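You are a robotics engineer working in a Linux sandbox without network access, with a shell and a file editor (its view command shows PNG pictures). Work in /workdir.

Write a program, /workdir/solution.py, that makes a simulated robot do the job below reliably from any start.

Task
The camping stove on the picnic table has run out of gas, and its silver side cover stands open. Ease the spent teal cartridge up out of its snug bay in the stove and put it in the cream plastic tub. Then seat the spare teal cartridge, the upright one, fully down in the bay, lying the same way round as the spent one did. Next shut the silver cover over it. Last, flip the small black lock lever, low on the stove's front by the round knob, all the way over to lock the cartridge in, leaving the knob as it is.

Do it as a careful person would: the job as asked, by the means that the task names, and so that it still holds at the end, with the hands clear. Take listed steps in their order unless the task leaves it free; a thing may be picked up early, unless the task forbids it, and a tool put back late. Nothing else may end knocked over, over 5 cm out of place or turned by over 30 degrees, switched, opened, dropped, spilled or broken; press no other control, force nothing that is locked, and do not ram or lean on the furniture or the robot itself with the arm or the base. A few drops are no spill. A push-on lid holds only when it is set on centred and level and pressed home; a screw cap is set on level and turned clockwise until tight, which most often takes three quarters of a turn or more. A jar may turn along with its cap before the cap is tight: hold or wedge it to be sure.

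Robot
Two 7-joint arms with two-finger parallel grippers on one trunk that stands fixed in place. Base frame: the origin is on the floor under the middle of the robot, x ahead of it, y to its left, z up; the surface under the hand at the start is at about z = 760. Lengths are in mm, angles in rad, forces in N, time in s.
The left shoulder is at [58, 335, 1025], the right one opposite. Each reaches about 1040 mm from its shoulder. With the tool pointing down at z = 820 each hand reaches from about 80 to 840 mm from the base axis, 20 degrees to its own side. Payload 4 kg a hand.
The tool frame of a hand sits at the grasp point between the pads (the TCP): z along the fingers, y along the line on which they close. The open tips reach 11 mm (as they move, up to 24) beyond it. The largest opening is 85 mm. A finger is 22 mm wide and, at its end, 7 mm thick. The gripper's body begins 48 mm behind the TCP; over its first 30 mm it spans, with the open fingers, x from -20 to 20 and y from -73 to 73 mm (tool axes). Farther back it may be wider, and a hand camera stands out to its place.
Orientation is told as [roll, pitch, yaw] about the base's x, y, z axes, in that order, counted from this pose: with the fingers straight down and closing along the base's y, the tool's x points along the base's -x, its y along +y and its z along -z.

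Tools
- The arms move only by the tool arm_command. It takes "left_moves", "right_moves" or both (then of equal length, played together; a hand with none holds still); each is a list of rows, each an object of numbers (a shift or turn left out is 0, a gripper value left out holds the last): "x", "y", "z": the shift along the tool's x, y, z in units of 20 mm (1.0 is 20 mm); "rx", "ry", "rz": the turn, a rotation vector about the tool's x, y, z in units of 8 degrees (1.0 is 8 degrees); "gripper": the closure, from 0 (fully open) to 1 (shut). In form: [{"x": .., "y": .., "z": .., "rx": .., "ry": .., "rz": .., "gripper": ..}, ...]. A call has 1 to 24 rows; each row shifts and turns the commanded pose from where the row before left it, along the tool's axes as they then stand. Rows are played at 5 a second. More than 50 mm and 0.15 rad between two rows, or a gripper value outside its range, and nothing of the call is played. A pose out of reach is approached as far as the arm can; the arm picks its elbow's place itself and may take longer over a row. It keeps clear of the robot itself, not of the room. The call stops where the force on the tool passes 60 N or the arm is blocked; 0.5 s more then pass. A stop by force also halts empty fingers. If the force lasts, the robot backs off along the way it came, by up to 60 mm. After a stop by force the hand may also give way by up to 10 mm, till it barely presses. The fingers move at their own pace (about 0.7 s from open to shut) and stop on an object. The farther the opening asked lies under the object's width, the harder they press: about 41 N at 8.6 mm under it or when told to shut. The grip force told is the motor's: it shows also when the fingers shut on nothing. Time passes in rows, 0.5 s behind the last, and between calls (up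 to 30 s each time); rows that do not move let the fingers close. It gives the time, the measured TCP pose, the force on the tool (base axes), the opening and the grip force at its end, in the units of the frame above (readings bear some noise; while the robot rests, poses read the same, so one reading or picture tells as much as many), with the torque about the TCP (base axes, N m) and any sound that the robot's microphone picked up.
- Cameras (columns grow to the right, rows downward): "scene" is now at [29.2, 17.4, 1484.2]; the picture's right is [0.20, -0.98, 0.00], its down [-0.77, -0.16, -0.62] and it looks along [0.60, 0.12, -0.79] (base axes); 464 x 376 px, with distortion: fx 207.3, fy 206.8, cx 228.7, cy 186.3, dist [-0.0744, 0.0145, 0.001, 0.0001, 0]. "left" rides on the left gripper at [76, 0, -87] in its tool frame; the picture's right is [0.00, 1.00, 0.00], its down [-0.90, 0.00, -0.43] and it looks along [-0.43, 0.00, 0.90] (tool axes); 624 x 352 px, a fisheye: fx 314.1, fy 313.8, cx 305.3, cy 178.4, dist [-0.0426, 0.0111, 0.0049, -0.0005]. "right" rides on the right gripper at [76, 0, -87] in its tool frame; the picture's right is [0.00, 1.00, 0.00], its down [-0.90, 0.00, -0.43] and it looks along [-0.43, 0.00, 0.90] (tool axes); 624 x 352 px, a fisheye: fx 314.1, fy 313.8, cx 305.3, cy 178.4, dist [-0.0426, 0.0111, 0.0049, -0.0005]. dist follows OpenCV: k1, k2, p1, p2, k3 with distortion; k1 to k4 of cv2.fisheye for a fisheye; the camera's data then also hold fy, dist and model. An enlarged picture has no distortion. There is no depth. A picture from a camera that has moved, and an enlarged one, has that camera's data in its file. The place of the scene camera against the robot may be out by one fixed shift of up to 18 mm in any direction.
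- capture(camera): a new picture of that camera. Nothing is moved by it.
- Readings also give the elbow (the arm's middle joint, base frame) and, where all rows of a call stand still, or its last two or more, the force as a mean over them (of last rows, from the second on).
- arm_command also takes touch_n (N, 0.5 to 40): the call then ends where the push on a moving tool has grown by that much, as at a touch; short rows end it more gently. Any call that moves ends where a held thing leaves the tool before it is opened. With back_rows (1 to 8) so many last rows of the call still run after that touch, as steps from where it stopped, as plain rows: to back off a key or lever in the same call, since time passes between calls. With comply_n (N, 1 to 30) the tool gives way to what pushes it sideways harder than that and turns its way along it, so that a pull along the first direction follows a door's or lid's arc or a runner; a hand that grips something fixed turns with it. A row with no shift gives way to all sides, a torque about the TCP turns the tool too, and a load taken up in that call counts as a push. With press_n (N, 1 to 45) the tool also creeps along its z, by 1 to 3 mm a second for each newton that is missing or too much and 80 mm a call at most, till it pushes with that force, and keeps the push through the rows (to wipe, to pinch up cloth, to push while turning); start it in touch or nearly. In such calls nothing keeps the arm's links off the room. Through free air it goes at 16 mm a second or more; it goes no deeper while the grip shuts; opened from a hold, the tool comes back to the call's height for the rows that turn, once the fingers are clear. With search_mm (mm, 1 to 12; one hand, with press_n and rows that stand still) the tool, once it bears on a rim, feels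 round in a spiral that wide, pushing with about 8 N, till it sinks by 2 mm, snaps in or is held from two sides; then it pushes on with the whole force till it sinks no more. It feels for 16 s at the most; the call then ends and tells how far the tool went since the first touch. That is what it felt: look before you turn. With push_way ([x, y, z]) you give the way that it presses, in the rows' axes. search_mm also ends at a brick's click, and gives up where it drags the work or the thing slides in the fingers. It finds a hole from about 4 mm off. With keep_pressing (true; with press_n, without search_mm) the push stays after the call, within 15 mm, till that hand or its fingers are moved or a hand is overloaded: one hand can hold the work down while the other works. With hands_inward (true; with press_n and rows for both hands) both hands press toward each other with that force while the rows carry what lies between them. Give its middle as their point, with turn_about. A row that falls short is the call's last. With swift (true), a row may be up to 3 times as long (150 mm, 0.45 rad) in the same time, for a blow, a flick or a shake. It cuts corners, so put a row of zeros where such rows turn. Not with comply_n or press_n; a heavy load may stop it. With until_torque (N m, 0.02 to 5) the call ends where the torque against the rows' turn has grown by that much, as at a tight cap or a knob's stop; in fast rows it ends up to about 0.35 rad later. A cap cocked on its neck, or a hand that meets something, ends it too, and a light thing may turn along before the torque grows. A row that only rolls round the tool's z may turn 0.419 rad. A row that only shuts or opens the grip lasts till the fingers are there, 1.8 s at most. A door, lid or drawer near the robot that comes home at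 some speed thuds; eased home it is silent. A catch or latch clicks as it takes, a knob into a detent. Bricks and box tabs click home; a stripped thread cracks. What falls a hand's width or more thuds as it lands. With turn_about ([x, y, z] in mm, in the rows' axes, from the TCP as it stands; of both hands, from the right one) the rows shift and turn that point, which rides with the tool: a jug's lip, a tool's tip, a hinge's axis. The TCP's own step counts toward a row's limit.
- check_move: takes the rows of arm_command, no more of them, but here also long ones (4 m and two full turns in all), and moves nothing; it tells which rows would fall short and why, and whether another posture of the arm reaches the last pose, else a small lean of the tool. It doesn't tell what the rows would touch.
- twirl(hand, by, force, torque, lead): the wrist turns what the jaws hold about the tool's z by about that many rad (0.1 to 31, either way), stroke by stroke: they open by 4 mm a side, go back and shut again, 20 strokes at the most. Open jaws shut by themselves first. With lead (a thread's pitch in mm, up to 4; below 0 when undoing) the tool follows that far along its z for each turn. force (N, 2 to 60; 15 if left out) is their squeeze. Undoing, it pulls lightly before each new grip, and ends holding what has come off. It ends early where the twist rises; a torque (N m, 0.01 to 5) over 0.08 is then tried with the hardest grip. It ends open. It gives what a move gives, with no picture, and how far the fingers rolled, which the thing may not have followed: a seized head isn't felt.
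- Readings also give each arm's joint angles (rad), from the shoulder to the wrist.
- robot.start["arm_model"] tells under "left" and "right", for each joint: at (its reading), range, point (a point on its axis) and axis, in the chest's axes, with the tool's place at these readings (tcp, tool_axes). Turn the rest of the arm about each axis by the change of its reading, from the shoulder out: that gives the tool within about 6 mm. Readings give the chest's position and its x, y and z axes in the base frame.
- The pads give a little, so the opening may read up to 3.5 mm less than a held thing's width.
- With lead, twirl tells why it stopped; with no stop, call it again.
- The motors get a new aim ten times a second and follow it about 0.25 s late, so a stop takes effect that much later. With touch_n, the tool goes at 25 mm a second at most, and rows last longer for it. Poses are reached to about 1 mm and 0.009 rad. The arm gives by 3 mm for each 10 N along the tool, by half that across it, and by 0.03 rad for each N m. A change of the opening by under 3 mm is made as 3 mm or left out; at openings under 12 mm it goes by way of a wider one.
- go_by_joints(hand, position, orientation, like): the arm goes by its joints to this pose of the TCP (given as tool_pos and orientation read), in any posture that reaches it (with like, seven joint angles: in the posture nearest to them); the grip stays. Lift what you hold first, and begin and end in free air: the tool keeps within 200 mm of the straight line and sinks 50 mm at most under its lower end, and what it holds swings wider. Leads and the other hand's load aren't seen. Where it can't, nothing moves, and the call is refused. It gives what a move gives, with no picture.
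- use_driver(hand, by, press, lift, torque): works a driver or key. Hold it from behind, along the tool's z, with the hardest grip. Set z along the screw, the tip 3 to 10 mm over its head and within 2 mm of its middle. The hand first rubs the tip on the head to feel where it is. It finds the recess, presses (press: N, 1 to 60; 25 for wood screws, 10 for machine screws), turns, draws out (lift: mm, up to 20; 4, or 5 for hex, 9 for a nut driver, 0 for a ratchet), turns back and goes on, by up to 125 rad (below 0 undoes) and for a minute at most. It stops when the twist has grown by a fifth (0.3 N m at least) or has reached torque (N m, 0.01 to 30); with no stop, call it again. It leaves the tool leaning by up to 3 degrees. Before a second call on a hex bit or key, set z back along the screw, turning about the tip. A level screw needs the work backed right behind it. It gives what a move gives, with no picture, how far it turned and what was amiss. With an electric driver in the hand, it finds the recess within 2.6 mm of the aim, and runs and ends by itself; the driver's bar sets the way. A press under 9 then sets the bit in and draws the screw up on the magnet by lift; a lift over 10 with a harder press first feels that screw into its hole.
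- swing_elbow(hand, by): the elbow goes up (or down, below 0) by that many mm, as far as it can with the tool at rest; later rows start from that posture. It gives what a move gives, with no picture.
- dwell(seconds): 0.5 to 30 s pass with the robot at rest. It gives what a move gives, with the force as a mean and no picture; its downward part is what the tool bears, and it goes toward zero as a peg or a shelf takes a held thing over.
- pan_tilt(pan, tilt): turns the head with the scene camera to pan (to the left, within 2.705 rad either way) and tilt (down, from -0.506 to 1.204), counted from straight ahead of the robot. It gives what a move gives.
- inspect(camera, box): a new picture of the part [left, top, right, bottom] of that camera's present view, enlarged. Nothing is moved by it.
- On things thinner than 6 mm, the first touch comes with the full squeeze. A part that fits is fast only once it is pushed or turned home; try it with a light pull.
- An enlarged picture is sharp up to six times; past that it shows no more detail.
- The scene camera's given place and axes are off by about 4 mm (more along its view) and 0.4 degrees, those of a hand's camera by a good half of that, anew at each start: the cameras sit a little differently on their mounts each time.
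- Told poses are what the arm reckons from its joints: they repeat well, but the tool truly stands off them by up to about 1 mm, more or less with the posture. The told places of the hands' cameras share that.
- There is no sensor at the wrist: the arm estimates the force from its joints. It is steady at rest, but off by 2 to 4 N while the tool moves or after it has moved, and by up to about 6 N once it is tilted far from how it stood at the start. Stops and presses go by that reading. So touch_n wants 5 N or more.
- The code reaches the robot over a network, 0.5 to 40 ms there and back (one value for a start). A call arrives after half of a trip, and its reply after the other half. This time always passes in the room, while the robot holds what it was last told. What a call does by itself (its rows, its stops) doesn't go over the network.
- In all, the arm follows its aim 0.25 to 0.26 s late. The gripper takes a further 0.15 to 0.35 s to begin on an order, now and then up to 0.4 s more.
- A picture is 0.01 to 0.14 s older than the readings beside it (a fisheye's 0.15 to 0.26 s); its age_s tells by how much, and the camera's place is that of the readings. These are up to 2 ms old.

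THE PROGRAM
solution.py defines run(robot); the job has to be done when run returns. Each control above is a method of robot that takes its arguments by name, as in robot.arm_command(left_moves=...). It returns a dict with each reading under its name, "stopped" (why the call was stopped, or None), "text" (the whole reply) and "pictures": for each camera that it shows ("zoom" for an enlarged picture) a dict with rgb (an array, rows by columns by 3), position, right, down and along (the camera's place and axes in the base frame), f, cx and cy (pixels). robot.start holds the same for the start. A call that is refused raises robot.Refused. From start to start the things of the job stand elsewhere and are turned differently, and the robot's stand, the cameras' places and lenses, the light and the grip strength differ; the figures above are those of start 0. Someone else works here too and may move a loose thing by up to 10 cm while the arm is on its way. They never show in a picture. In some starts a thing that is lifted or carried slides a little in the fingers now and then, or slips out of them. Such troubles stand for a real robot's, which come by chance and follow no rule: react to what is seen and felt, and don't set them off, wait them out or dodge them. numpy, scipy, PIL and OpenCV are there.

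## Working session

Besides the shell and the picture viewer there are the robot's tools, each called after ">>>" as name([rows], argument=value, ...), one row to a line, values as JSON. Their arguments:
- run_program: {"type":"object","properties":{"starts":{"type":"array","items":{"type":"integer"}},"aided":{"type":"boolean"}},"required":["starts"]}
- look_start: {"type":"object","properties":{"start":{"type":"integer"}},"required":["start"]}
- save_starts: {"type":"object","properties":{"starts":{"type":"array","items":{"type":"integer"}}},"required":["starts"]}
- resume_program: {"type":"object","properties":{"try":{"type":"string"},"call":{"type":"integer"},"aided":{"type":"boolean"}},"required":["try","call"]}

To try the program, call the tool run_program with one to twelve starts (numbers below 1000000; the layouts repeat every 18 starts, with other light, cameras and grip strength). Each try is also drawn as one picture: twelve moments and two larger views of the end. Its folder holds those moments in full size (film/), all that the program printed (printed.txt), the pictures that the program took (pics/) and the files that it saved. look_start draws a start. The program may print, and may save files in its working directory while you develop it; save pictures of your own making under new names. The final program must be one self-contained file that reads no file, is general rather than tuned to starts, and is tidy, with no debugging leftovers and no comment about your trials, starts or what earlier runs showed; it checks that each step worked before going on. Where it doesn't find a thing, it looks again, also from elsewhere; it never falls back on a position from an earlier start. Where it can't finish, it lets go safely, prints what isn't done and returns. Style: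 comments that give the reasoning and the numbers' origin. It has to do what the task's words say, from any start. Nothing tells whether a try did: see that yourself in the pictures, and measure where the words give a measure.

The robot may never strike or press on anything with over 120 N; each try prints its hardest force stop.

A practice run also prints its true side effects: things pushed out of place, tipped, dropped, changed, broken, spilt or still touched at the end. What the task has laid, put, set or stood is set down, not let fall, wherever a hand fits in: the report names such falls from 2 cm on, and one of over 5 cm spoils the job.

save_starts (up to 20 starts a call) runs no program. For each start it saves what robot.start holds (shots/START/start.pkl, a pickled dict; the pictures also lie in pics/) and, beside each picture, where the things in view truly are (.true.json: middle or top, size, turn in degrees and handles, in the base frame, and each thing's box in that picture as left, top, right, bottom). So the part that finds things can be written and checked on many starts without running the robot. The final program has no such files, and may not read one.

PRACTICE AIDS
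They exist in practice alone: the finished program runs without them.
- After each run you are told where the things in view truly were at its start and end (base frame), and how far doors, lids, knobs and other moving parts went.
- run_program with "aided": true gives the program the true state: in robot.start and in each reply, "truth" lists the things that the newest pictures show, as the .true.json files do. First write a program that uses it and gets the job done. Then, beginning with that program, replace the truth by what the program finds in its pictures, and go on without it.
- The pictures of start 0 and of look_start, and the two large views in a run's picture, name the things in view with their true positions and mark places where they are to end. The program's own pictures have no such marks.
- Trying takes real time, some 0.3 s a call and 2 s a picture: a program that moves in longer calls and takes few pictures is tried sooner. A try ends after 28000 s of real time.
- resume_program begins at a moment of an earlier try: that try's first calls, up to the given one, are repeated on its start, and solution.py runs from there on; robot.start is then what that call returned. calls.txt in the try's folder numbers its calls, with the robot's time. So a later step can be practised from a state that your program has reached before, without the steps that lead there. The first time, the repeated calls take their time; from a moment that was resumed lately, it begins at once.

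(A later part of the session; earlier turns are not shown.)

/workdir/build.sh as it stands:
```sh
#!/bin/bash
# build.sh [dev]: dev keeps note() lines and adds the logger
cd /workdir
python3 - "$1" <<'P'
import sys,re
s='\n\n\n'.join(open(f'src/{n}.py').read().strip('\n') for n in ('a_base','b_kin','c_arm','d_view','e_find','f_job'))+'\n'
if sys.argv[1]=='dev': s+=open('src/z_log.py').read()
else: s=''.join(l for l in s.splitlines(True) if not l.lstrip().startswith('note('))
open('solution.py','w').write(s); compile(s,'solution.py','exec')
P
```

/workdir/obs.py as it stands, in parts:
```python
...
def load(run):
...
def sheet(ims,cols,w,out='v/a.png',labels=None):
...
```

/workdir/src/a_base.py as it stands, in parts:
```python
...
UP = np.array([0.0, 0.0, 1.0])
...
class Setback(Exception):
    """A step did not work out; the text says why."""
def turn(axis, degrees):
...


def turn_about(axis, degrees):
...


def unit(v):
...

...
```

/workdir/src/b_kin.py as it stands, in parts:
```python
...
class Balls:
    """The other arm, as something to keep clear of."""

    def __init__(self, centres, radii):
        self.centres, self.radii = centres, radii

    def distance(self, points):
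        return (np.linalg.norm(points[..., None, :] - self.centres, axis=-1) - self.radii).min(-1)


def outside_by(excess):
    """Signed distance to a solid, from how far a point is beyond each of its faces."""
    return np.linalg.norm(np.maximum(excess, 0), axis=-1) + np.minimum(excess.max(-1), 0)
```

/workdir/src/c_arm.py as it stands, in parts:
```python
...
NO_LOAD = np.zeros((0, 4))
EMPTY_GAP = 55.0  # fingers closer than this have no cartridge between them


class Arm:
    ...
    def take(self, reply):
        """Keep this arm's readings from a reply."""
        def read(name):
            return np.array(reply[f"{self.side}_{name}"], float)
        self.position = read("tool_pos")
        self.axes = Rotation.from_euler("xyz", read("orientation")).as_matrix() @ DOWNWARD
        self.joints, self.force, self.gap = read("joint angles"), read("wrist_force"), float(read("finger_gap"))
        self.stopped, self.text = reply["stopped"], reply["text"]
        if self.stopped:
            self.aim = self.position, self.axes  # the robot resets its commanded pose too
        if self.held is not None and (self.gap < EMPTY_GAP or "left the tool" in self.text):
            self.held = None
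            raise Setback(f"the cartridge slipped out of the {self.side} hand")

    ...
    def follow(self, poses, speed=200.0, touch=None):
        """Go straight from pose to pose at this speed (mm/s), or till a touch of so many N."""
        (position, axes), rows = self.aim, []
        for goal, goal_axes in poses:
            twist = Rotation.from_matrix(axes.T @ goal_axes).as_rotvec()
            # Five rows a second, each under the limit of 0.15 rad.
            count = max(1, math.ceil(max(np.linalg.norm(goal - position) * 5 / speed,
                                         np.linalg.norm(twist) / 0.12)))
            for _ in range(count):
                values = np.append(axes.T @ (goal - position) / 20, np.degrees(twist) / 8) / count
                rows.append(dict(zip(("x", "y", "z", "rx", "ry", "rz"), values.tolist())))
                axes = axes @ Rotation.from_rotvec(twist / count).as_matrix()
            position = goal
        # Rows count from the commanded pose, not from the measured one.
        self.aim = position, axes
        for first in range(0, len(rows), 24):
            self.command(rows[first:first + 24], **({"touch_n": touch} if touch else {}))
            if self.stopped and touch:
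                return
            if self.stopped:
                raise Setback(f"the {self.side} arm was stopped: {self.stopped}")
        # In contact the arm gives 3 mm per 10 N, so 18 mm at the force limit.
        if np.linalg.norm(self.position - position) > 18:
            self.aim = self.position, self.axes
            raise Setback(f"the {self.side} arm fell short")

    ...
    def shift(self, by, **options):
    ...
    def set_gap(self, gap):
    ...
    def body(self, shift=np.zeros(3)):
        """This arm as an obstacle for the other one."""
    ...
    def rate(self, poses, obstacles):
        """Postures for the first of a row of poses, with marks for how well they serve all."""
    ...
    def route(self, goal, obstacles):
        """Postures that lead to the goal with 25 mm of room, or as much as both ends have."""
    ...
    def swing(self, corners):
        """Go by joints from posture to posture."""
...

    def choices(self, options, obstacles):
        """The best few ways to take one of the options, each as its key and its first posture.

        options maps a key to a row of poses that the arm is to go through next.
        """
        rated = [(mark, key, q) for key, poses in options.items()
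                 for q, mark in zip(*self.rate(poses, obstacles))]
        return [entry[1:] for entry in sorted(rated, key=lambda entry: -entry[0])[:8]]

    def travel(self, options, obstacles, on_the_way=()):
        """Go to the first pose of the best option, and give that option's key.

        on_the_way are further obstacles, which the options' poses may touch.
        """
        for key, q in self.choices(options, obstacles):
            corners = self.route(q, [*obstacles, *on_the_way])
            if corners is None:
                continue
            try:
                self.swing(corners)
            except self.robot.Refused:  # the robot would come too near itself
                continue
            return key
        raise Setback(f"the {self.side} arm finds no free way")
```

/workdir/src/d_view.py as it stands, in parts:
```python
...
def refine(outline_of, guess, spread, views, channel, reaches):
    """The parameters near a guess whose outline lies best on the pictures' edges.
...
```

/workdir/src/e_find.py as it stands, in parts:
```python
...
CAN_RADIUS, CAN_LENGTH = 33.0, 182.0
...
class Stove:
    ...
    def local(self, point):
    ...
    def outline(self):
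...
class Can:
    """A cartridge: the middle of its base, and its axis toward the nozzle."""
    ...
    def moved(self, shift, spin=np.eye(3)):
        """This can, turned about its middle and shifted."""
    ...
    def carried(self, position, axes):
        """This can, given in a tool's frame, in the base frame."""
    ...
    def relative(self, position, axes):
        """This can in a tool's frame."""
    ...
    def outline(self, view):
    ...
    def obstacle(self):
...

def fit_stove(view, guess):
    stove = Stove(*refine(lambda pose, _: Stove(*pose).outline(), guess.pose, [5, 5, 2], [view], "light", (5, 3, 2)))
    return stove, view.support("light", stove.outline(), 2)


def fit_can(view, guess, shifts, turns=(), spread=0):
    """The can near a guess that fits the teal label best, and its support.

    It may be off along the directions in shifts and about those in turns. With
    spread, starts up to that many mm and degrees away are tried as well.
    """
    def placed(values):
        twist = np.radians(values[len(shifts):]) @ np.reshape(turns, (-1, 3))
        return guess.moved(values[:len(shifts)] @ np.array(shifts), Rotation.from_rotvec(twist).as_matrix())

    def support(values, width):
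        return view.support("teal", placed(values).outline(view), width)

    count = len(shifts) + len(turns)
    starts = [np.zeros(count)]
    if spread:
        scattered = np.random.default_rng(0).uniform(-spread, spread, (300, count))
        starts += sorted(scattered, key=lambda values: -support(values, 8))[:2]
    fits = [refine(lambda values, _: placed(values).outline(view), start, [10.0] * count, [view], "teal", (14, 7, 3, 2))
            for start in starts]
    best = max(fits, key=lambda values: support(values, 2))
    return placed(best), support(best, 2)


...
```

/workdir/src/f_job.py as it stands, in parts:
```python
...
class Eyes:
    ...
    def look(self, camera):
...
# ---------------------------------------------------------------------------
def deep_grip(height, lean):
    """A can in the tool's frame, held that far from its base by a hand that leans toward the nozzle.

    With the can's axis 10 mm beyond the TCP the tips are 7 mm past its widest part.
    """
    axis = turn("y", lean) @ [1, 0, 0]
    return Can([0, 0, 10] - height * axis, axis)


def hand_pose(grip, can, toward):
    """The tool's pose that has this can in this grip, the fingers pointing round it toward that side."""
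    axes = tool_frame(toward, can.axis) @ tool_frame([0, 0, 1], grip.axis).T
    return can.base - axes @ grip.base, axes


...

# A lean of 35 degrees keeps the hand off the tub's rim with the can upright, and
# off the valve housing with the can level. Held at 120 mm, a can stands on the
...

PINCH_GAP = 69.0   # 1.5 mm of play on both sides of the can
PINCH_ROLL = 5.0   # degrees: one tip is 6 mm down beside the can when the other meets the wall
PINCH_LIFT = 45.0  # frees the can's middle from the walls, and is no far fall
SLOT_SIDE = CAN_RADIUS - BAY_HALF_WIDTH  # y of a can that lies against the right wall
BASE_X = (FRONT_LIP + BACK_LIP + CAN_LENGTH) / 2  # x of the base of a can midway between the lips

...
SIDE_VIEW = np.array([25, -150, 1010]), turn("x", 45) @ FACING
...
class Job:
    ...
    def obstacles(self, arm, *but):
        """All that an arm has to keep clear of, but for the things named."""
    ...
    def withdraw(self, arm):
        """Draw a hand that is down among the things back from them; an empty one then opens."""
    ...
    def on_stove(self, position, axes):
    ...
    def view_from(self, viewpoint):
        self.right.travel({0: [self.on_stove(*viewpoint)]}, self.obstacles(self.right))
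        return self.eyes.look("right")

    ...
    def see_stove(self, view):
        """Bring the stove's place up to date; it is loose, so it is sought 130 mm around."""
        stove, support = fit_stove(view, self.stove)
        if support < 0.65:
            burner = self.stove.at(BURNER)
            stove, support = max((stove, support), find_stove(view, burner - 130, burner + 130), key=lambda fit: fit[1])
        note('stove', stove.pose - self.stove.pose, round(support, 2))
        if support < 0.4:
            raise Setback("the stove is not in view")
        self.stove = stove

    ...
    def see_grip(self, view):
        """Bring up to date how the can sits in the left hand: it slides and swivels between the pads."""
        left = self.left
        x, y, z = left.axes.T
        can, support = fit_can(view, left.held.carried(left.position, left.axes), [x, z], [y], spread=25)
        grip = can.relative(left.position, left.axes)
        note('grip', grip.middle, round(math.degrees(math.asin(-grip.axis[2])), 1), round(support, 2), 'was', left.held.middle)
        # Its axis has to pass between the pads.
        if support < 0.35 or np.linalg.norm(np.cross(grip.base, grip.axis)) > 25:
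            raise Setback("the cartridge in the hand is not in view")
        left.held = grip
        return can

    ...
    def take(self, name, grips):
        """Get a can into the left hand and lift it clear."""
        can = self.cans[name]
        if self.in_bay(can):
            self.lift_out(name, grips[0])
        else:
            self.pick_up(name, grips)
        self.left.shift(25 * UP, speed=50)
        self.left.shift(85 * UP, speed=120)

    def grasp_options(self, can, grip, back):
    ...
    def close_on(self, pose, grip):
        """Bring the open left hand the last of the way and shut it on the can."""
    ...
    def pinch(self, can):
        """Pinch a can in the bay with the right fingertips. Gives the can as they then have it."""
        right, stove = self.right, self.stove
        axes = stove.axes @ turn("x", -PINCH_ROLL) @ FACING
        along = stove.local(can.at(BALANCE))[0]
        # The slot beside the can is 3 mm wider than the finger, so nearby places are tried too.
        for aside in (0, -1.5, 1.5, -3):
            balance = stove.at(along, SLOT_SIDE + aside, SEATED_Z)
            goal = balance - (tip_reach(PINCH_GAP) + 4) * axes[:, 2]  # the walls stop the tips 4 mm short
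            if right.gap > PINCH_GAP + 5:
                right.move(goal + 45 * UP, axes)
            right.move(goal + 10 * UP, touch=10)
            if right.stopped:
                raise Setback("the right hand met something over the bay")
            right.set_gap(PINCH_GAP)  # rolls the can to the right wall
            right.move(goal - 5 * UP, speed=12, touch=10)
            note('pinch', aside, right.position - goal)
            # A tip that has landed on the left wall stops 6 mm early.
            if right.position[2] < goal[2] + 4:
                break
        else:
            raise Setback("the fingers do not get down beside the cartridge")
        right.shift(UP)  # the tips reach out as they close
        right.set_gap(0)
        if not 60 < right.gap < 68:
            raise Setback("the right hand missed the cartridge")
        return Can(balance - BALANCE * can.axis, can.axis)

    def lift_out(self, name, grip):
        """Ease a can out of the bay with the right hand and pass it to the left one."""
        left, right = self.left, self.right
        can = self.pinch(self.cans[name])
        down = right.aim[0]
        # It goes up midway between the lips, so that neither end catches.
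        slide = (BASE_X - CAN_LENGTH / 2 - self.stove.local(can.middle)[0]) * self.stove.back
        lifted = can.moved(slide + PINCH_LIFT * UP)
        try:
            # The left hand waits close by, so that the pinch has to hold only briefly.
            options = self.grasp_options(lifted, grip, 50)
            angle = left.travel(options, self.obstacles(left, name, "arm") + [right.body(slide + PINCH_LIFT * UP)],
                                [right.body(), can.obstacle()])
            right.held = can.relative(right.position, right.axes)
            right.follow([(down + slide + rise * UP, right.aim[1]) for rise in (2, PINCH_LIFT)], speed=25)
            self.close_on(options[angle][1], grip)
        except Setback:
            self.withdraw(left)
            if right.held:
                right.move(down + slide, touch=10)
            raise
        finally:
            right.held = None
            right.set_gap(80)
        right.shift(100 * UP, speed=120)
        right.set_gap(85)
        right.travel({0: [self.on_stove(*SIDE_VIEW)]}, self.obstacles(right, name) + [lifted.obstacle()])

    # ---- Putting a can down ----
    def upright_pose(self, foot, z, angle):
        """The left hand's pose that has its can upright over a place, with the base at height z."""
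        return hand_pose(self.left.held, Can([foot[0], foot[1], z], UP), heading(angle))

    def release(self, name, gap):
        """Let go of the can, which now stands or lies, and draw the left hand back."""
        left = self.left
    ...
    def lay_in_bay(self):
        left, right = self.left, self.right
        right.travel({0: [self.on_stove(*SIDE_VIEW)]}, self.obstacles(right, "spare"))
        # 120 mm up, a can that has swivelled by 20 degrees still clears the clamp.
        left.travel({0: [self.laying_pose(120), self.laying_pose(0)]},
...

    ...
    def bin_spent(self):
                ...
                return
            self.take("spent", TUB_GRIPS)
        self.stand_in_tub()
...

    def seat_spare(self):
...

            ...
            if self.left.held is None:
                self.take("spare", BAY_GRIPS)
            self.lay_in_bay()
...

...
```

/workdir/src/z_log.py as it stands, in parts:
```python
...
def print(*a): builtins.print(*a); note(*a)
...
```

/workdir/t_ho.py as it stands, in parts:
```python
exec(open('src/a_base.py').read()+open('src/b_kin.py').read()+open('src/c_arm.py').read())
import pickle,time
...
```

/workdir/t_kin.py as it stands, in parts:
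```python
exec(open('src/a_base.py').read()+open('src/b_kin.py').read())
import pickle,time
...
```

View /workdir/runs/017_start25/film.png

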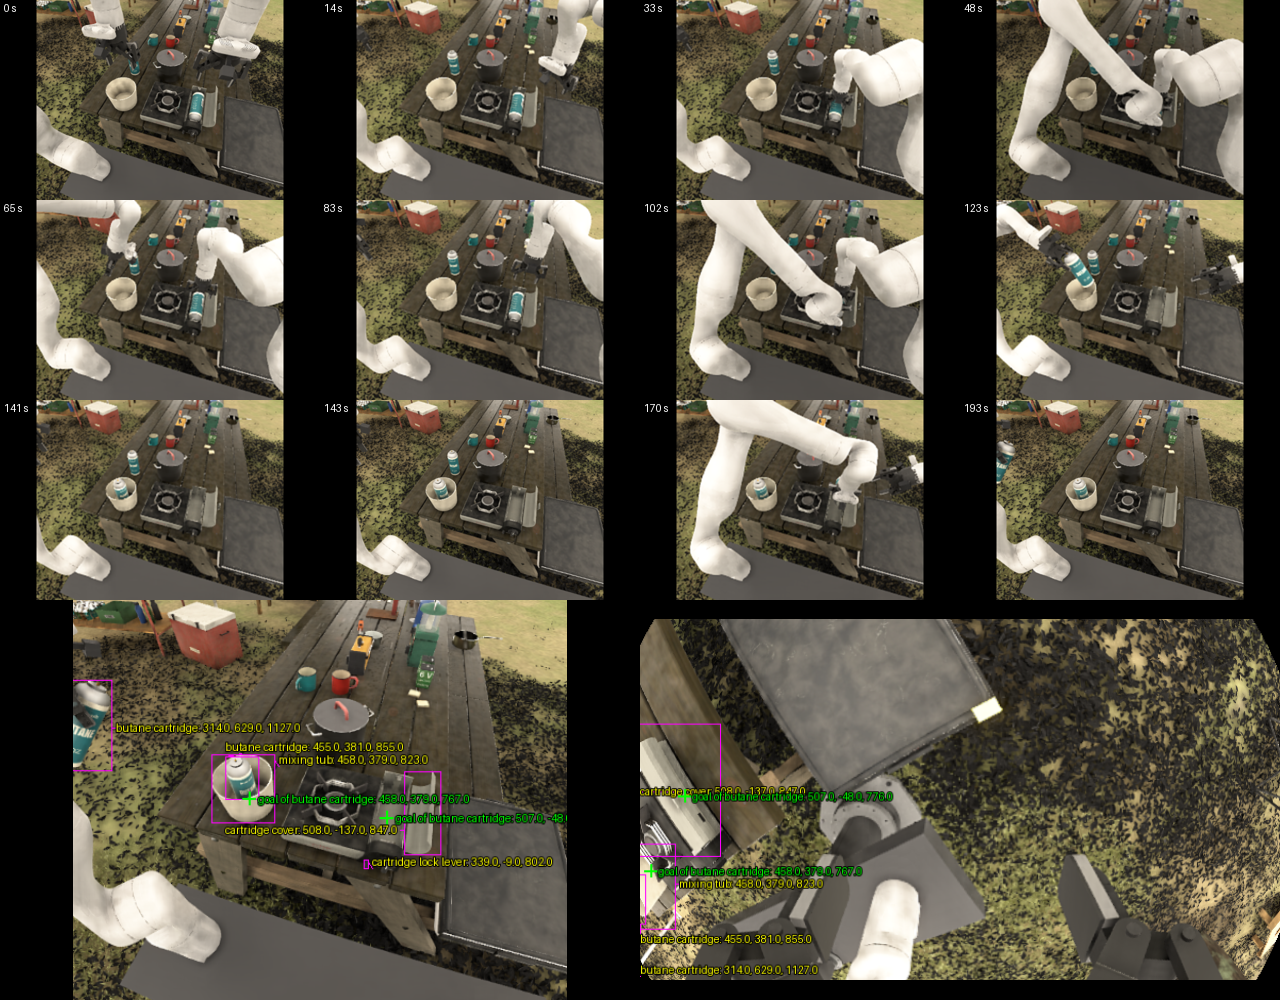

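```bash
cd /workdir && sed -n 150,185p runs/017_start25/log.txt | grep -v "capture\|inspect" | sed 's/stops so far[^N]*N//; s/the force on the tool changed.*/TOUCH/' | cut -c1-150 | head -30; ls runs/017_start25/film; python3 - <<'E'
import obs,numpy as np,glob
from PIL import Image
O=obs.load('runs/017_start25')
f=sorted(glob.glob('runs/017_start25/film/*'))
r=[o for o in O if o['camera']=='right']
obs.sheet([np.array(Image.open(f[0]).convert('RGB')),np.array(Image.open(f[6]).convert('RGB')),r[-1]['pic']['rgb'],[o for o in O if o['camera']=='left'][-1]['pic']['rgb']],2,700)
E
```

```text
  #     TRUE car[509, -48, 946] y140 t79 in l[-19, 0, 21]
  #     TRUE car[510, -47, 946] y140 t79 in l[-19, 0, 21]
stove [-1.67  0.42 -0.02] 0.34
Setback: the stove is not in view.
  #101 168.6 go_ r 532.4 -196.8 1010.1 o -45 0 180 F -0.2 -0.7 -0.4 gap 85.2 0
  #102 169.4 go_ l 483.7 -47.2 957.6 o 0 -24 0 F 0.6 -0.6 -2.4 gap 65.3 24
stove [-1.69  0.45  0.  ] 0.32
Setback: the stove is not in view.
  #105 171.4 go_ r 532.4 -196.8 1010.1 o -45 0 180 F 0.0 -0.7 -0.4 gap 85.2 0
  #106 172.2 go_ l 483.7 -47.2 957.6 o 0 -24 0 F 0.6 -0.5 -2.4 gap 65.3 24
stove [-1.68  0.39 -0.06] 0.32
Setback: the stove is not in view.
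  #109 174.1 go_ r 532.4 -196.8 1010.1 o -45 0 180 F -0.2 -0.6 -0.4 gap 85.2 0
  #110 174.9 go_ l 483.7 -47.2 957.6 o 0 -24 0 F 0.6 -0.5 -2.4 gap 65.3 25
stove [-1.67  0.43  0.09] 0.32
Setback: the stove is not in view.
  #113 176.9 go_ r 532.4 -196.9 1010.1 o -45 0 180 F -0.2 -0.6 -0.5 gap 85.2 0
  #114 177.7 go_ l 483.7 -47.2 957.6 o 0 -24 0 F 0.6 -0.5 -2.4 gap 65.3 24
stove [-1.7   0.37 -0.02] 0.34
Setback: the stove is not in view.
  #117 179.6 go_ r 532.4 -196.9 1010.1 o -45 0 180 F 0.0 -0.6 -0.5 gap 85.2 0
  #118 180.4 go_ l 483.7 -47.2 957.6 o 0 -24 0 F 0.6 -0.5 -2.4 gap 65.3 24
stove [-1.59  0.45  0.01] 0.32
Setback: the stove is not in view.
  #121 182.3 go_ r 532.4 -196.9 1010.1 o -45 0 180 F 0.0 -0.6 -0.5 gap 85.2 0
  #122 183.1 go_ l 483.7 -47.2 957.6 o 0 -24 0 F 0.6 -0.5 -2.4 gap 65.3 24
stove [-1.66  0.41  0.09] 0.32
Setback: the stove is not in view.
  #125 186.7 go_ l 469.3 180.5 1024.3 o 8 -11 51 F 0.5 -1.0 -2.8 gap 65.3 24
00_0s.png
01_14s.png
02_33s.png
03_48s.png
04_65s.png
05_83s.png
06_102s.png
07_123s.png
08_141s.png
09_143s.png
10_170s.png
11_193s.png
```

View /workdir/v/a.png

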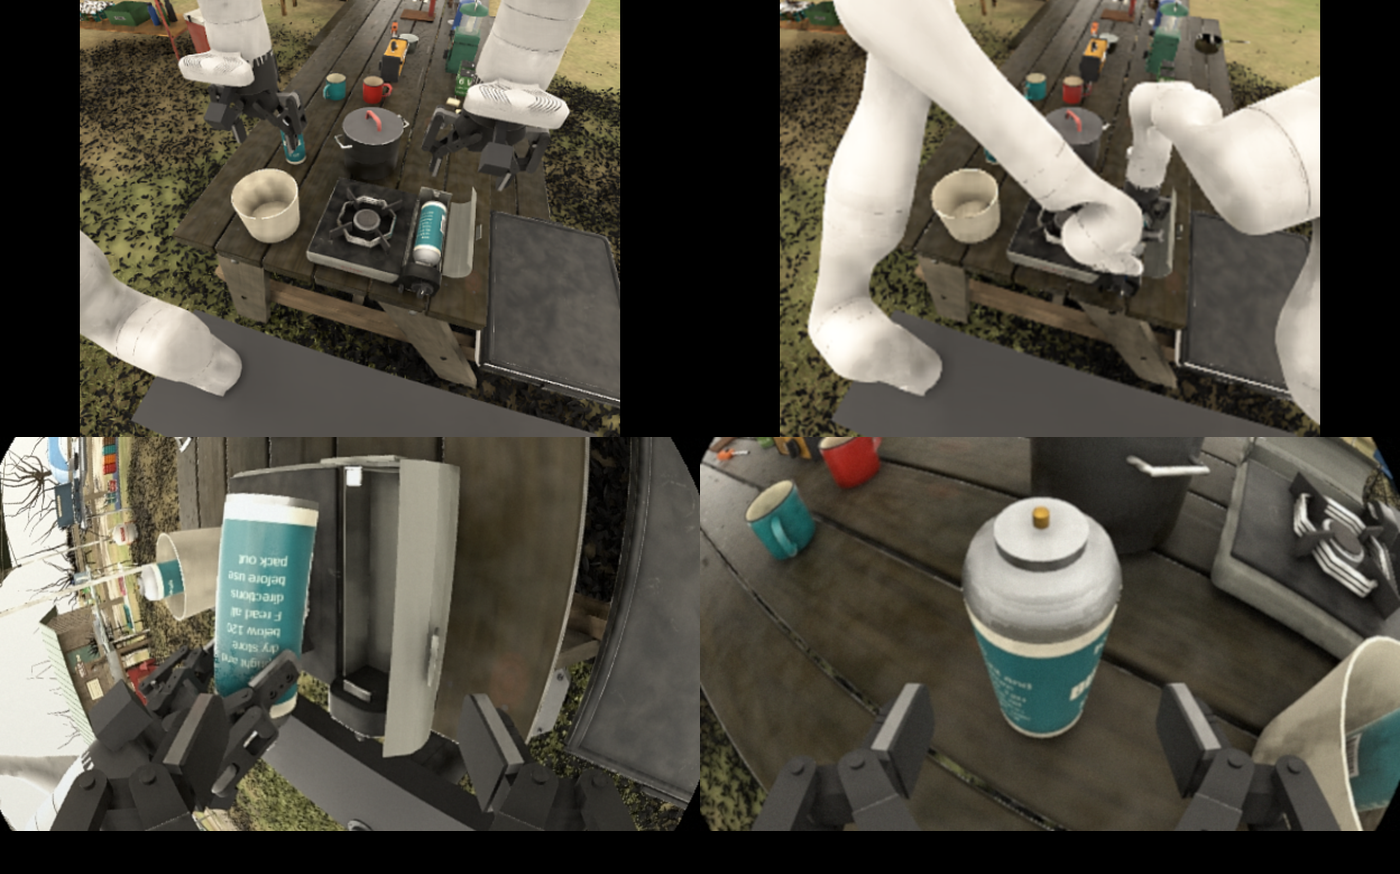

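```bash
cd /workdir && for r in 009_start0 009_start2 009_start6; do echo == $r; grep -v "capture\|inspect" runs/$r/log.txt | grep -A11 "^phi" | head -12 | sed 's/stops so far[^N]*N//' | cut -c1-140; done; sed -n 140,150p runs/017_start25/log.txt | cut -c1-140
```

```text
== 009_start0
phi 15
  #14 27.8 go_ l 452.1 328.4 938.6 o 34 -32 23 F 3.7 -0.4 -0.1 gap 85.2 0
  #15 30.7 go_ l 458.0 -35.3 946.1 o -21 -43 15 F -0.2 3.4 0.1 gap 85.2 0
  #17 32.5 arm l 506.8 -47.7 896.3 o -21 -43 14 F -1.1 -0.4 0.3 gap 85.2 0
  #18 34.3 arm l 506.6 -47.9 896.2 o -21 -43 14 F -1.5 -1.7 0.6 gap 65.5 40
  #     TRUE car[553, -48, 893] y-90 t90 in l[-31, 1, 35] in r[-4, -1, 26]
  #19 35.6 arm r 557.9 -48.8 919.6 o 0 0 180 F 0.0 0.3 -0.5 gap 80.4 0
  #     TRUE car[554, -48, 893] y-90 t90 in l[-31, 1, 35]
  #20 37.1 arm r 558.6 -49.7 1009.2 o 0 0 180 F -0.9 0.2 -0.1 gap 80.4 0
  #22 39.4 go_ r 450.0 -480.1 1099.6 o 0 0 150 F -0.7 1.2 0.4 gap 80.4 0
  #     TRUE car[554, -49, 893] y-90 t90 in l[-31, 0, 35]
  #23 40.7 arm l 507.3 -47.6 966.9 o -21 -43 14 F -1.0 3.4 -4.2 gap 65.5 40
== 009_start2
phi 30
  #14 25.8 go_ l 452.7 497.1 1028.1 o 19 -34 69 F 0.7 -2.5 -0.6 gap 85.1 0
  #     TRUE car[519, -191, 893] y-90 t90 in r[-5, 0, 27]
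  #15 29.0 go_ l 489.3 81.3 957.2 o -2 -51 11 F 0.6 0.3 -2.2 gap 85.1 0
  #16 31.1 go_ l 422.9 -164.8 940.6 o -39 -38 26 F 0.3 1.0 -2.9 gap 85.1 0
  #18 33.0 arm l 473.6 -187.4 896.0 o -39 -38 26 F -0.5 1.0 -1.5 gap 85.1 0
  #19 34.8 arm l 473.4 -187.8 896.2 o -39 -38 26 F -0.5 0.5 -1.3 gap 66.1 24
  #20 35.9 arm r 523.6 -190.6 920.1 o 0 0 180 F 2.4 -1.7 -0.2 gap 80.4 0
  #     TRUE car[519, -190, 892] y-90 t90 in l[-30, 0, 35]
  #21 37.4 arm r 523.1 -191.1 1010.4 o 0 0 180 F 2.1 -2.1 -1.2 gap 80.4 0
  #     TRUE car[519, -191, 892] y-90 t90 in l[-29, -1, 35]
  #23 39.6 go_ r 449.1 -480.5 1100.2 o 0 0 150 F 2.7 -0.3 -0.7 gap 80.4 0
== 009_start6
phi 30
  #14 27.6 go_ l 462.6 259.0 938.7 o 16 -35 20 F -2.0 1.3 0.4 gap 85.1 0
  #     TRUE car[504, -128, 894] y-90 t90 in r[-3, 1, 26]
  #15 31.0 go_ l 408.1 -100.4 940.6 o -39 -38 27 F -2.9 -0.1 -3.4 gap 85.1 0
  #17 32.8 arm l 458.1 -124.3 896.3 o -39 -38 27 F -2.6 -0.8 -2.8 gap 85.1 0
  #18 34.6 arm l 457.6 -124.7 897.3 o -39 -38 27 F -2.8 -0.5 -3.1 gap 66.1 41
  #19 36.0 arm r 507.7 -127.4 920.2 o 0 0 -180 F -0.3 -2.9 -0.2 gap 80.6 0
  #     TRUE car[504, -127, 893] y-91 t90 in l[-30, -1, 35]
  #20 37.5 arm r 507.7 -126.8 1010.7 o 0 0 -180 F 0.6 -4.1 1.7 gap 80.6 0
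  #22 40.3 go_ r 449.6 -480.7 1100.3 o 0 0 150 F 1.3 -0.7 -1.9 gap 80.6 0
  #23 41.6 arm l 458.2 -123.9 966.9 o -39 -37 26 F -2.5 -0.2 -5.9 gap 66.1 41
  #     TRUE car[504, -127, 963] y-90 t90 in l[-29, -1, 36]
  #93 155.5 arm l 715.6 423.2 873.5 o 0 55 120 F 0.7 -0.8 2.3 gap 65.3 24
  #     TRUE car[719, 417, 851] y-71 t0 in l[-14, 0, 19]
  #94 156.6 arm l 715.3 423.0 898.5 o 0 55 120 F -0.2 0.0 -2.9 gap 65.3 24
  #     TRUE car[718, 417, 871] y-70 t0 in l[-19, 1, 21]
  #95 157.9 arm l 715.6 422.4 983.4 o 0 55 120 F 1.0 -0.3 -2.0 gap 65.3 25
  #     TRUE car[719, 417, 956] y-70 t0 in l[-19, 0, 21]
  #96 161.2 go_ r 532.5 -196.4 1010.0 o -45 0 180 F 0.5 -2.5 -0.7 gap 85.2 0
  #97 163.8 go_ l 732.4 196.0 1263.5 o -42 9 59 F 1.2 -0.9 -2.2 gap 65.3 24
  #     TRUE car[753, 202, 1245] y-89 t56 in l[-19, 0, 21]
  #98 166.7 go_ l 483.2 -47.5 957.6 o 0 -24 0 F 0.5 -0.5 -2.5 gap 65.3 24
  #     TRUE car[509, -48, 946] y140 t79 in l[-19, 0, 21]
```

>>> save_starts(starts=[44,45,46,47,48,49,50,51,52,53,54,55,56,57,58,59,60,61,62,63])

```text
shots/44: start.pkl, pics/000_scene.true.json, pics/000_right.true.json, pics/000_left.true.json
shots/45: start.pkl, pics/000_scene.true.json, pics/000_right.true.json, pics/000_left.true.json
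shots/46: start.pkl, pics/000_scene.true.json, pics/000_right.true.json, pics/000_left.true.json
shots/47: start.pkl, pics/000_scene.true.json, pics/000_right.true.json, pics/000_left.true.json
shots/48: start.pkl, pics/000_scene.true.json, pics/000_right.true.json, pics/000_left.true.json
shots/49: start.pkl, pics/000_scene.true.json, pics/000_right.true.json, pics/000_left.true.json
shots/50: start.pkl, pics/000_scene.true.json, pics/000_right.true.json, pics/000_left.true.json
shots/51: start.pkl, pics/000_scene.true.json, pics/000_right.true.json, pics/000_left.true.json
shots/52: start.pkl, pics/000_scene.true.json, pics/000_right.true.json, pics/000_left.true.json
shots/53: start.pkl, pics/000_scene.true.json, pics/000_right.true.json, pics/000_left.true.json
shots/54: start.pkl, pics/000_scene.true.json, pics/000_right.true.json, pics/000_left.true.json
shots/55: start.pkl, pics/000_scene.true.json, pics/000_right.true.json, pics/000_left.true.json
shots/56: start.pkl, pics/000_scene.true.json, pics/000_right.true.json, pics/000_left.true.json
shots/57: start.pkl, pics/000_scene.true.json, pics/000_right.true.json, pics/000_left.true.json
shots/58: start.pkl, pics/000_scene.true.json, pics/000_right.true.json, pics/000_left.true.json
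shots/59: start.pkl, pics/000_scene.true.json, pics/000_right.true.json, pics/000_left.true.json
shots/60: start.pkl, pics/000_scene.true.json, pics/000_right.true.json, pics/000_left.true.json
shots/61: start.pkl, pics/000_scene.true.json, pics/000_right.true.json, pics/000_left.true.json
shots/62: start.pkl, pics/000_scene.true.json, pics/000_right.true.json, pics/000_left.true.json
shots/63: start.pkl, pics/000_scene.true.json, pics/000_right.true.json, pics/000_left.true.json
```

>>> save_starts(starts=[64,65,66,67,68,69,70,71,72,73,74,75,76,77,78,79,80,81,82,83])

```text
shots/64: start.pkl, pics/000_scene.true.json, pics/000_right.true.json, pics/000_left.true.json
shots/65: start.pkl, pics/000_scene.true.json, pics/000_right.true.json, pics/000_left.true.json
shots/66: start.pkl, pics/000_scene.true.json, pics/000_right.true.json, pics/000_left.true.json
shots/67: start.pkl, pics/000_scene.true.json, pics/000_right.true.json, pics/000_left.true.json
shots/68: start.pkl, pics/000_scene.true.json, pics/000_right.true.json, pics/000_left.true.json
shots/69: start.pkl, pics/000_scene.true.json, pics/000_right.true.json, pics/000_left.true.json
shots/70: start.pkl, pics/000_scene.true.json, pics/000_right.true.json, pics/000_left.true.json
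shots/71: start.pkl, pics/000_scene.true.json, pics/000_right.true.json, pics/000_left.true.json
shots/72: start.pkl, pics/000_scene.true.json, pics/000_right.true.json, pics/000_left.true.json
shots/73: start.pkl, pics/000_scene.true.json, pics/000_right.true.json, pics/000_left.true.json
shots/74: start.pkl, pics/000_scene.true.json, pics/000_right.true.json, pics/000_left.true.json
shots/75: start.pkl, pics/000_scene.true.json, pics/000_right.true.json, pics/000_left.true.json
shots/76: start.pkl, pics/000_scene.true.json, pics/000_right.true.json, pics/000_left.true.json
shots/77: start.pkl, pics/000_scene.true.json, pics/000_right.true.json, pics/000_left.true.json
shots/78: start.pkl, pics/000_scene.true.json, pics/000_right.true.json, pics/000_left.true.json
shots/79: start.pkl, pics/000_scene.true.json, pics/000_right.true.json, pics/000_left.true.json
shots/80: start.pkl, pics/000_scene.true.json, pics/000_right.true.json, pics/000_left.true.json
shots/81: start.pkl, pics/000_scene.true.json, pics/000_right.true.json, pics/000_left.true.json
shots/82: start.pkl, pics/000_scene.true.json, pics/000_right.true.json, pics/000_left.true.json
shots/83: start.pkl, pics/000_scene.true.json, pics/000_right.true.json, pics/000_left.true.json
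```

>>> save_starts(starts=[84,85,86,87,88,89,90,91,92,93,94,95,96,97,98,99,100,101,102,103])

```text
shots/84: start.pkl, pics/000_scene.true.json, pics/000_right.true.json, pics/000_left.true.json
shots/85: start.pkl, pics/000_scene.true.json, pics/000_right.true.json, pics/000_left.true.json
shots/86: start.pkl, pics/000_scene.true.json, pics/000_right.true.json, pics/000_left.true.json
shots/87: start.pkl, pics/000_scene.true.json, pics/000_right.true.json, pics/000_left.true.json
shots/88: start.pkl, pics/000_scene.true.json, pics/000_right.true.json, pics/000_left.true.json
shots/89: start.pkl, pics/000_scene.true.json, pics/000_right.true.json, pics/000_left.true.json
shots/90: start.pkl, pics/000_scene.true.json, pics/000_right.true.json, pics/000_left.true.json
shots/91: start.pkl, pics/000_scene.true.json, pics/000_right.true.json, pics/000_left.true.json
shots/92: start.pkl, pics/000_scene.true.json, pics/000_right.true.json, pics/000_left.true.json
shots/93: start.pkl, pics/000_scene.true.json, pics/000_right.true.json, pics/000_left.true.json
shots/94: start.pkl, pics/000_scene.true.json, pics/000_right.true.json, pics/000_left.true.json
shots/95: start.pkl, pics/000_scene.true.json, pics/000_right.true.json, pics/000_left.true.json
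shots/96: start.pkl, pics/000_scene.true.json, pics/000_right.true.json, pics/000_left.true.json
shots/97: start.pkl, pics/000_scene.true.json, pics/000_right.true.json, pics/000_left.true.json
shots/98: start.pkl, pics/000_scene.true.json, pics/000_right.true.json, pics/000_left.true.json
shots/99: start.pkl, pics/000_scene.true.json, pics/000_right.true.json, pics/000_left.true.json
shots/100: start.pkl, pics/000_scene.true.json, pics/000_right.true.json, pics/000_left.true.json
shots/101: start.pkl, pics/000_scene.true.json, pics/000_right.true.json, pics/000_left.true.json
shots/102: start.pkl, pics/000_scene.true.json, pics/000_right.true.json, pics/000_left.true.json
shots/103: start.pkl, pics/000_scene.true.json, pics/000_right.true.json, pics/000_left.true.json
```

```bash
cd /workdir; python3 - <<'E'
import pickle,numpy as np
R=[]
for s in list(range(18))+list(range(24,104)):
    d=pickle.load(open(f'shots/{s}/start.pkl','rb'))['pictures']
    R.append([s]+[int(d[k]['rgb'].mean()) for k in ('scene','left','right')])
R=np.array(R)
for k in (1,2,3):
    o=np.argsort(R[:,k]); print([tuple(map(int,R[i,[0,k]])) for i in list(o[:3])+list(o[-5:])])
E
```

```text
[(42, 74), (94, 76), (91, 77), (73, 113), (50, 116), (48, 116), (17, 126), (75, 127)]
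[(70, 75), (27, 85), (76, 85), (50, 127), (48, 128), (45, 129), (79, 129), (34, 132)]
[(15, 69), (32, 77), (80, 79), (3, 129), (97, 131), (99, 135), (75, 135), (24, 221)]
```

```bash
cd /workdir && python3 - <<'E'
p='src/c_arm.py'; s=open(p).read()
s=s.replace('''            if self.stopped and touch:
                return
''','''            if self.stopped and LOST in self.stopped:  # the fingers only brushed something
                return self.follow(poses[-1:], speed, touch)
            if self.stopped and touch:
                return
''')
s=s.replace('''"left the tool" in self.text''','''LOST in self.text''')
s=s.replace('''between them
''','''between them
LOST = "left the tool"  # how the robot tells that a thing has gone from between the fingers
''',1)
a=s.index('    def choices(')
s=s[:a]+'''    def choices(self, options, obstacles):
        """The best few ways to take one of the options, each as its key and its first posture.

        options maps a key to a row of poses that the arm is to go through next.
        """
        rated = []
        for key, poses in options.items():
            postures, marks = self.rate(poses, obstacles)
            rated += [(marks[i], key, postures[i]) for i in np.argsort(-marks)[:max(3, 8 // len(options))]]
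        return [entry[1:] for entry in sorted(rated, key=lambda entry: -entry[0])[:15]]

    def travel(self, options, obstacles, on_the_way=()):
        """Go to the first pose of the best option, and give that option's key.

        on_the_way are further obstacles, which the options' poses may touch.
        """
        for key, q in self.choices(options, obstacles):
            corners = self.route(q, [*obstacles, *on_the_way])
            if corners is None:
                continue
            try:
                self.swing(corners)
            except self.robot.Refused:  # the robot would come too near itself
                continue
            return key
        raise Setback(f"the {self.side} arm finds no free way")

    def is_at(self, position, axes):
        return np.linalg.norm(self.position - position) < 10 and np.abs(self.axes - axes).max() < 0.05
'''
open(p,'w').write(s)

p='src/b_kin.py'; s=open(p).read()
s=s.replace('''        return (np.linalg.norm(points[..., None, :] - self.centres, axis=-1) - self.radii).min(-1)
''','''        return (np.linalg.norm(points[..., None, :] - self.centres, axis=-1) - self.radii).min(-1)

    def hide(self, points, eye):
        """Which of these points lie behind the balls, as seen from eye."""
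        rays = unit(points - eye)[:, None]
        return (np.linalg.norm(np.cross(rays, self.centres - eye), axis=-1) < self.radii).any(-1)
''')
s=s.replace('"""The other arm, as something to keep clear of."""','"""A can or the other arm, as something to keep clear of."""')
open(p,'w').write(s)

p='src/e_find.py'; s=open(p).read()
a=s.index('def fit_stove('); b=s.index('def fit_can(')
s=s[:a]+'''def fit_stove(view, guess, in_front=()):
    """The stove near a guess and its support, by those of its edges that nothing in front hides."""
    shown = np.ones(len(guess.outline()), bool)
    for thing in in_front:
        shown &= ~thing.hide(guess.outline()[:, 0], view.eye)
    stove = Stove(*refine(lambda pose, _: Stove(*pose).outline()[shown], guess.pose, [5, 5, 2], [view], "light", (5, 3, 2)))
    return stove, view.support("light", stove.outline()[shown], 2)


'''+s[b:]
open(p,'w').write(s)

p='src/f_job.py'; s=open(p).read()
a=s.index('def deep_grip('); b=s.index('def hand_pose(')
s=s[:a]+'''def deep_grip(height, lean, depth):
    """A can in the tool's frame, held that far from its base by a hand that leans toward the nozzle.

    Its axis is depth mm beyond the TCP; the tips are 18 mm beyond, past its widest part.
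    """
    axis = turn("y", lean) @ [1, 0, 0]
    return Can([0, 0, depth] - height * axis, axis)


'''+s[b:]
a=s.index('# A lean of 35'); b=s.index('PINCH_GAP =')
s=s[:a]+'''# A can swivels between the pads unless its shoulder rests on the palm, as it does
# in these grips. The first leaves room for the right hand at the balance point, and
# stands a can on the tub's floor with the hand over the rim. The second keeps the
# hand off the valve housing as it lays a can in the bay. The third is for a can
# that has come to lie on a slope.
HIGH_GRIP, LOW_GRIP, STEEP_GRIP = deep_grip(133, 45, 6), deep_grip(108, 35, 10), deep_grip(112, 10, 10)

'''+s[b:]
s=s.replace('''PINCH_LIFT = 45.0  # frees the can's middle from the walls, and is no far fall
''','''PINCH_LIFT = 45.0  # frees the can's middle from the walls, and is no far fall
PINCH_TILT = 12.0  # degrees, nozzle up: keeps the left hand's camera off the valve housing
''')
s=s.replace("TUB_GRIPS)","(HIGH_GRIP, LOW_GRIP, STEEP_GRIP))").replace("BAY_GRIPS)","(LOW_GRIP, HIGH_GRIP, STEEP_GRIP))")
s=s.replace("self.lift_out(name, grips[0])","self.lift_out(name)")
s=s.replace('''        right.shift(UP)  # the tips reach out as they close
''','')
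a=s.index('    def lift_out('); b=s.index('    # ---- Putting a can down')
s=s[:a]+'''    def lift_out(self, name):
        """Ease a can out of the bay with the right hand and pass it to the left one."""
        left, right = self.left, self.right
        can = self.pinch(self.cans[name])
        down, axes = right.aim
        # It goes up midway between the lips, so that neither end catches.
        slide = (BASE_X - CAN_LENGTH / 2 - self.stove.local(can.middle)[0]) * self.stove.back
        tilt = turn_about(np.cross(can.axis, UP), PINCH_TILT)
        lifted = can.moved(slide + PINCH_LIFT * UP, tilt)
        try:
            # The left hand waits close by, so that the pinch has to hold only briefly. It
            # leans a little to one side, where the arms have more room for each other.
            options = self.grasp_options(lifted, HIGH_GRIP, 50)
            del options[0]
            angle = left.travel(options, self.obstacles(left, name, "arm") + [right.body(slide + PINCH_LIFT * UP)],
                                [right.body(), can.obstacle()])
            right.held = can.relative(down, axes)
            right.follow([(down + slide + 2 * UP, axes), (down + slide + 20 * UP, axes),
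                          (lifted.middle + tilt @ (down - can.middle), tilt @ axes)], speed=25)
            self.close_on(options[angle][1], HIGH_GRIP)
        except Setback:
            self.withdraw(left)
            if right.held:
                right.follow([(down + slide + rise * UP, axes) for rise in (20, 0)], touch=10)
            raise
        finally:
            right.held = None
            right.set_gap(85)
        right.shift(-100 * right.axes[:, 2], speed=120)
        right.travel({0: [self.on_stove(*SIDE_VIEW)]}, self.obstacles(right, name) + [lifted.obstacle()])

'''+s[b:]
s=s.replace('''        self.right.travel({0: [self.on_stove(*viewpoint)]}, self.obstacles(self.right))
        return self.eyes.look("right")''','''        if not self.right.is_at(*self.on_stove(*viewpoint)):
            self.right.travel({0: [self.on_stove(*viewpoint)]}, self.obstacles(self.right))
        return self.eyes.look("right")''')
s=s.replace('''        stove, support = fit_stove(view, self.stove)
        if support < 0.65:''','''        left = self.left
        in_front = [left.body()] + ([left.held.carried(left.position, left.axes).obstacle()] if left.held else [])
        stove, support = fit_stove(view, self.stove, in_front)
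        if support < 0.65:''')
s=s.replace('''        right.travel({0: [self.on_stove(*SIDE_VIEW)]}, self.obstacles(right, "spare"))
''','''        self.see_stove(self.view_from(SIDE_VIEW))
''')
s=s.replace("left, right = self.left, self.right\n        self.see_stove(self.view_from(SIDE","left = self.left\n        self.see_stove(self.view_from(SIDE")
open(p,'w').write(s)
E
./build.sh dev; cat > lg.sh <<'E'
#!/bin/bash
# lg.sh run from to
sed -n "${2:-1},${3:-9999}p" runs/$1/log.txt | grep -v "capture\|inspect" | sed 's/stops so far[^N]*N//; s/the force on the tool changed.*/TOUCH/; s/^ *#//; s/\.[0-9] \(arm\|go_\)/ \1/' | cut -c1-${W:-140}
E
chmod +x lg.sh
```

```text
(no output)
```

>>> run_program(starts=[25], aided=true)

```text
start 25: the program ran to its end; ended at 199 s after 115 calls; force stops 0; side effects: none; picture: runs/021_start25/film.png
truly, at the start (base frame, mm): butane cartridge middle [504.0, -53.0, 809.0], turned -90.0 degrees; mixing tub middle [458.0, 379.0, 823.0], turned 123.0 degrees; butane cartridge middle [720.0, 418.0, 851.0], turned -70.0 degrees; cartridge bay top [507.0, -48.0, 776.0], turned -90.0 degrees; cartridge cover middle [508.0, -137.0, 847.0], turned to 115.0 degrees (shut 0.0, open 115.0); cartridge lock lever middle [339.0, -9.0, 802.0], turned to 0.0 degrees (shut 0.0, open 50.0); stove knob middle [344.0, -55.0, 816.0], turned to 0.0 degrees (shut 0.0, open 160.0); butane stove middle [493.0, 72.0, 807.0], turned -90.0 degrees; cartridge clamp middle [622.0, -48.0, 816.0], slid to 0.0 (shut 0.0, open 43.0)
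truly, at the end (base frame, mm): butane cartridge middle [455.0, 380.0, 855.0], turned -27.0 degrees; mixing tub middle [458.0, 379.0, 823.0], turned 123.0 degrees; butane cartridge middle [486.0, -47.0, 809.0], turned 90.0 degrees; cartridge cover middle [508.0, -47.0, 846.0], turned to -0.0 degrees (shut 0.0, open 115.0); cartridge lock lever middle [339.0, -9.0, 790.0], turned to 50.0 degrees (shut 0.0, open 50.0)
truly, parts that move: cartridge cover turns from 0 (shut) to 115 (open) degrees: 115 at the start, -0 to 115 on the way, -0 at the end; cartridge lock lever turns from 0 (shut) to 50 (open) degrees: 0 at the start, 0 to 50 on the way, 50 at the end; stove knob turns from 0 (shut) to 160 (open) degrees: 0 at the start, 0 to 0 on the way, 0 at the end; cartridge clamp slides from 0 (shut) to 43 (open) mm: 0 at the start, 0 to 43 on the way, 43 at the end
Done.
```

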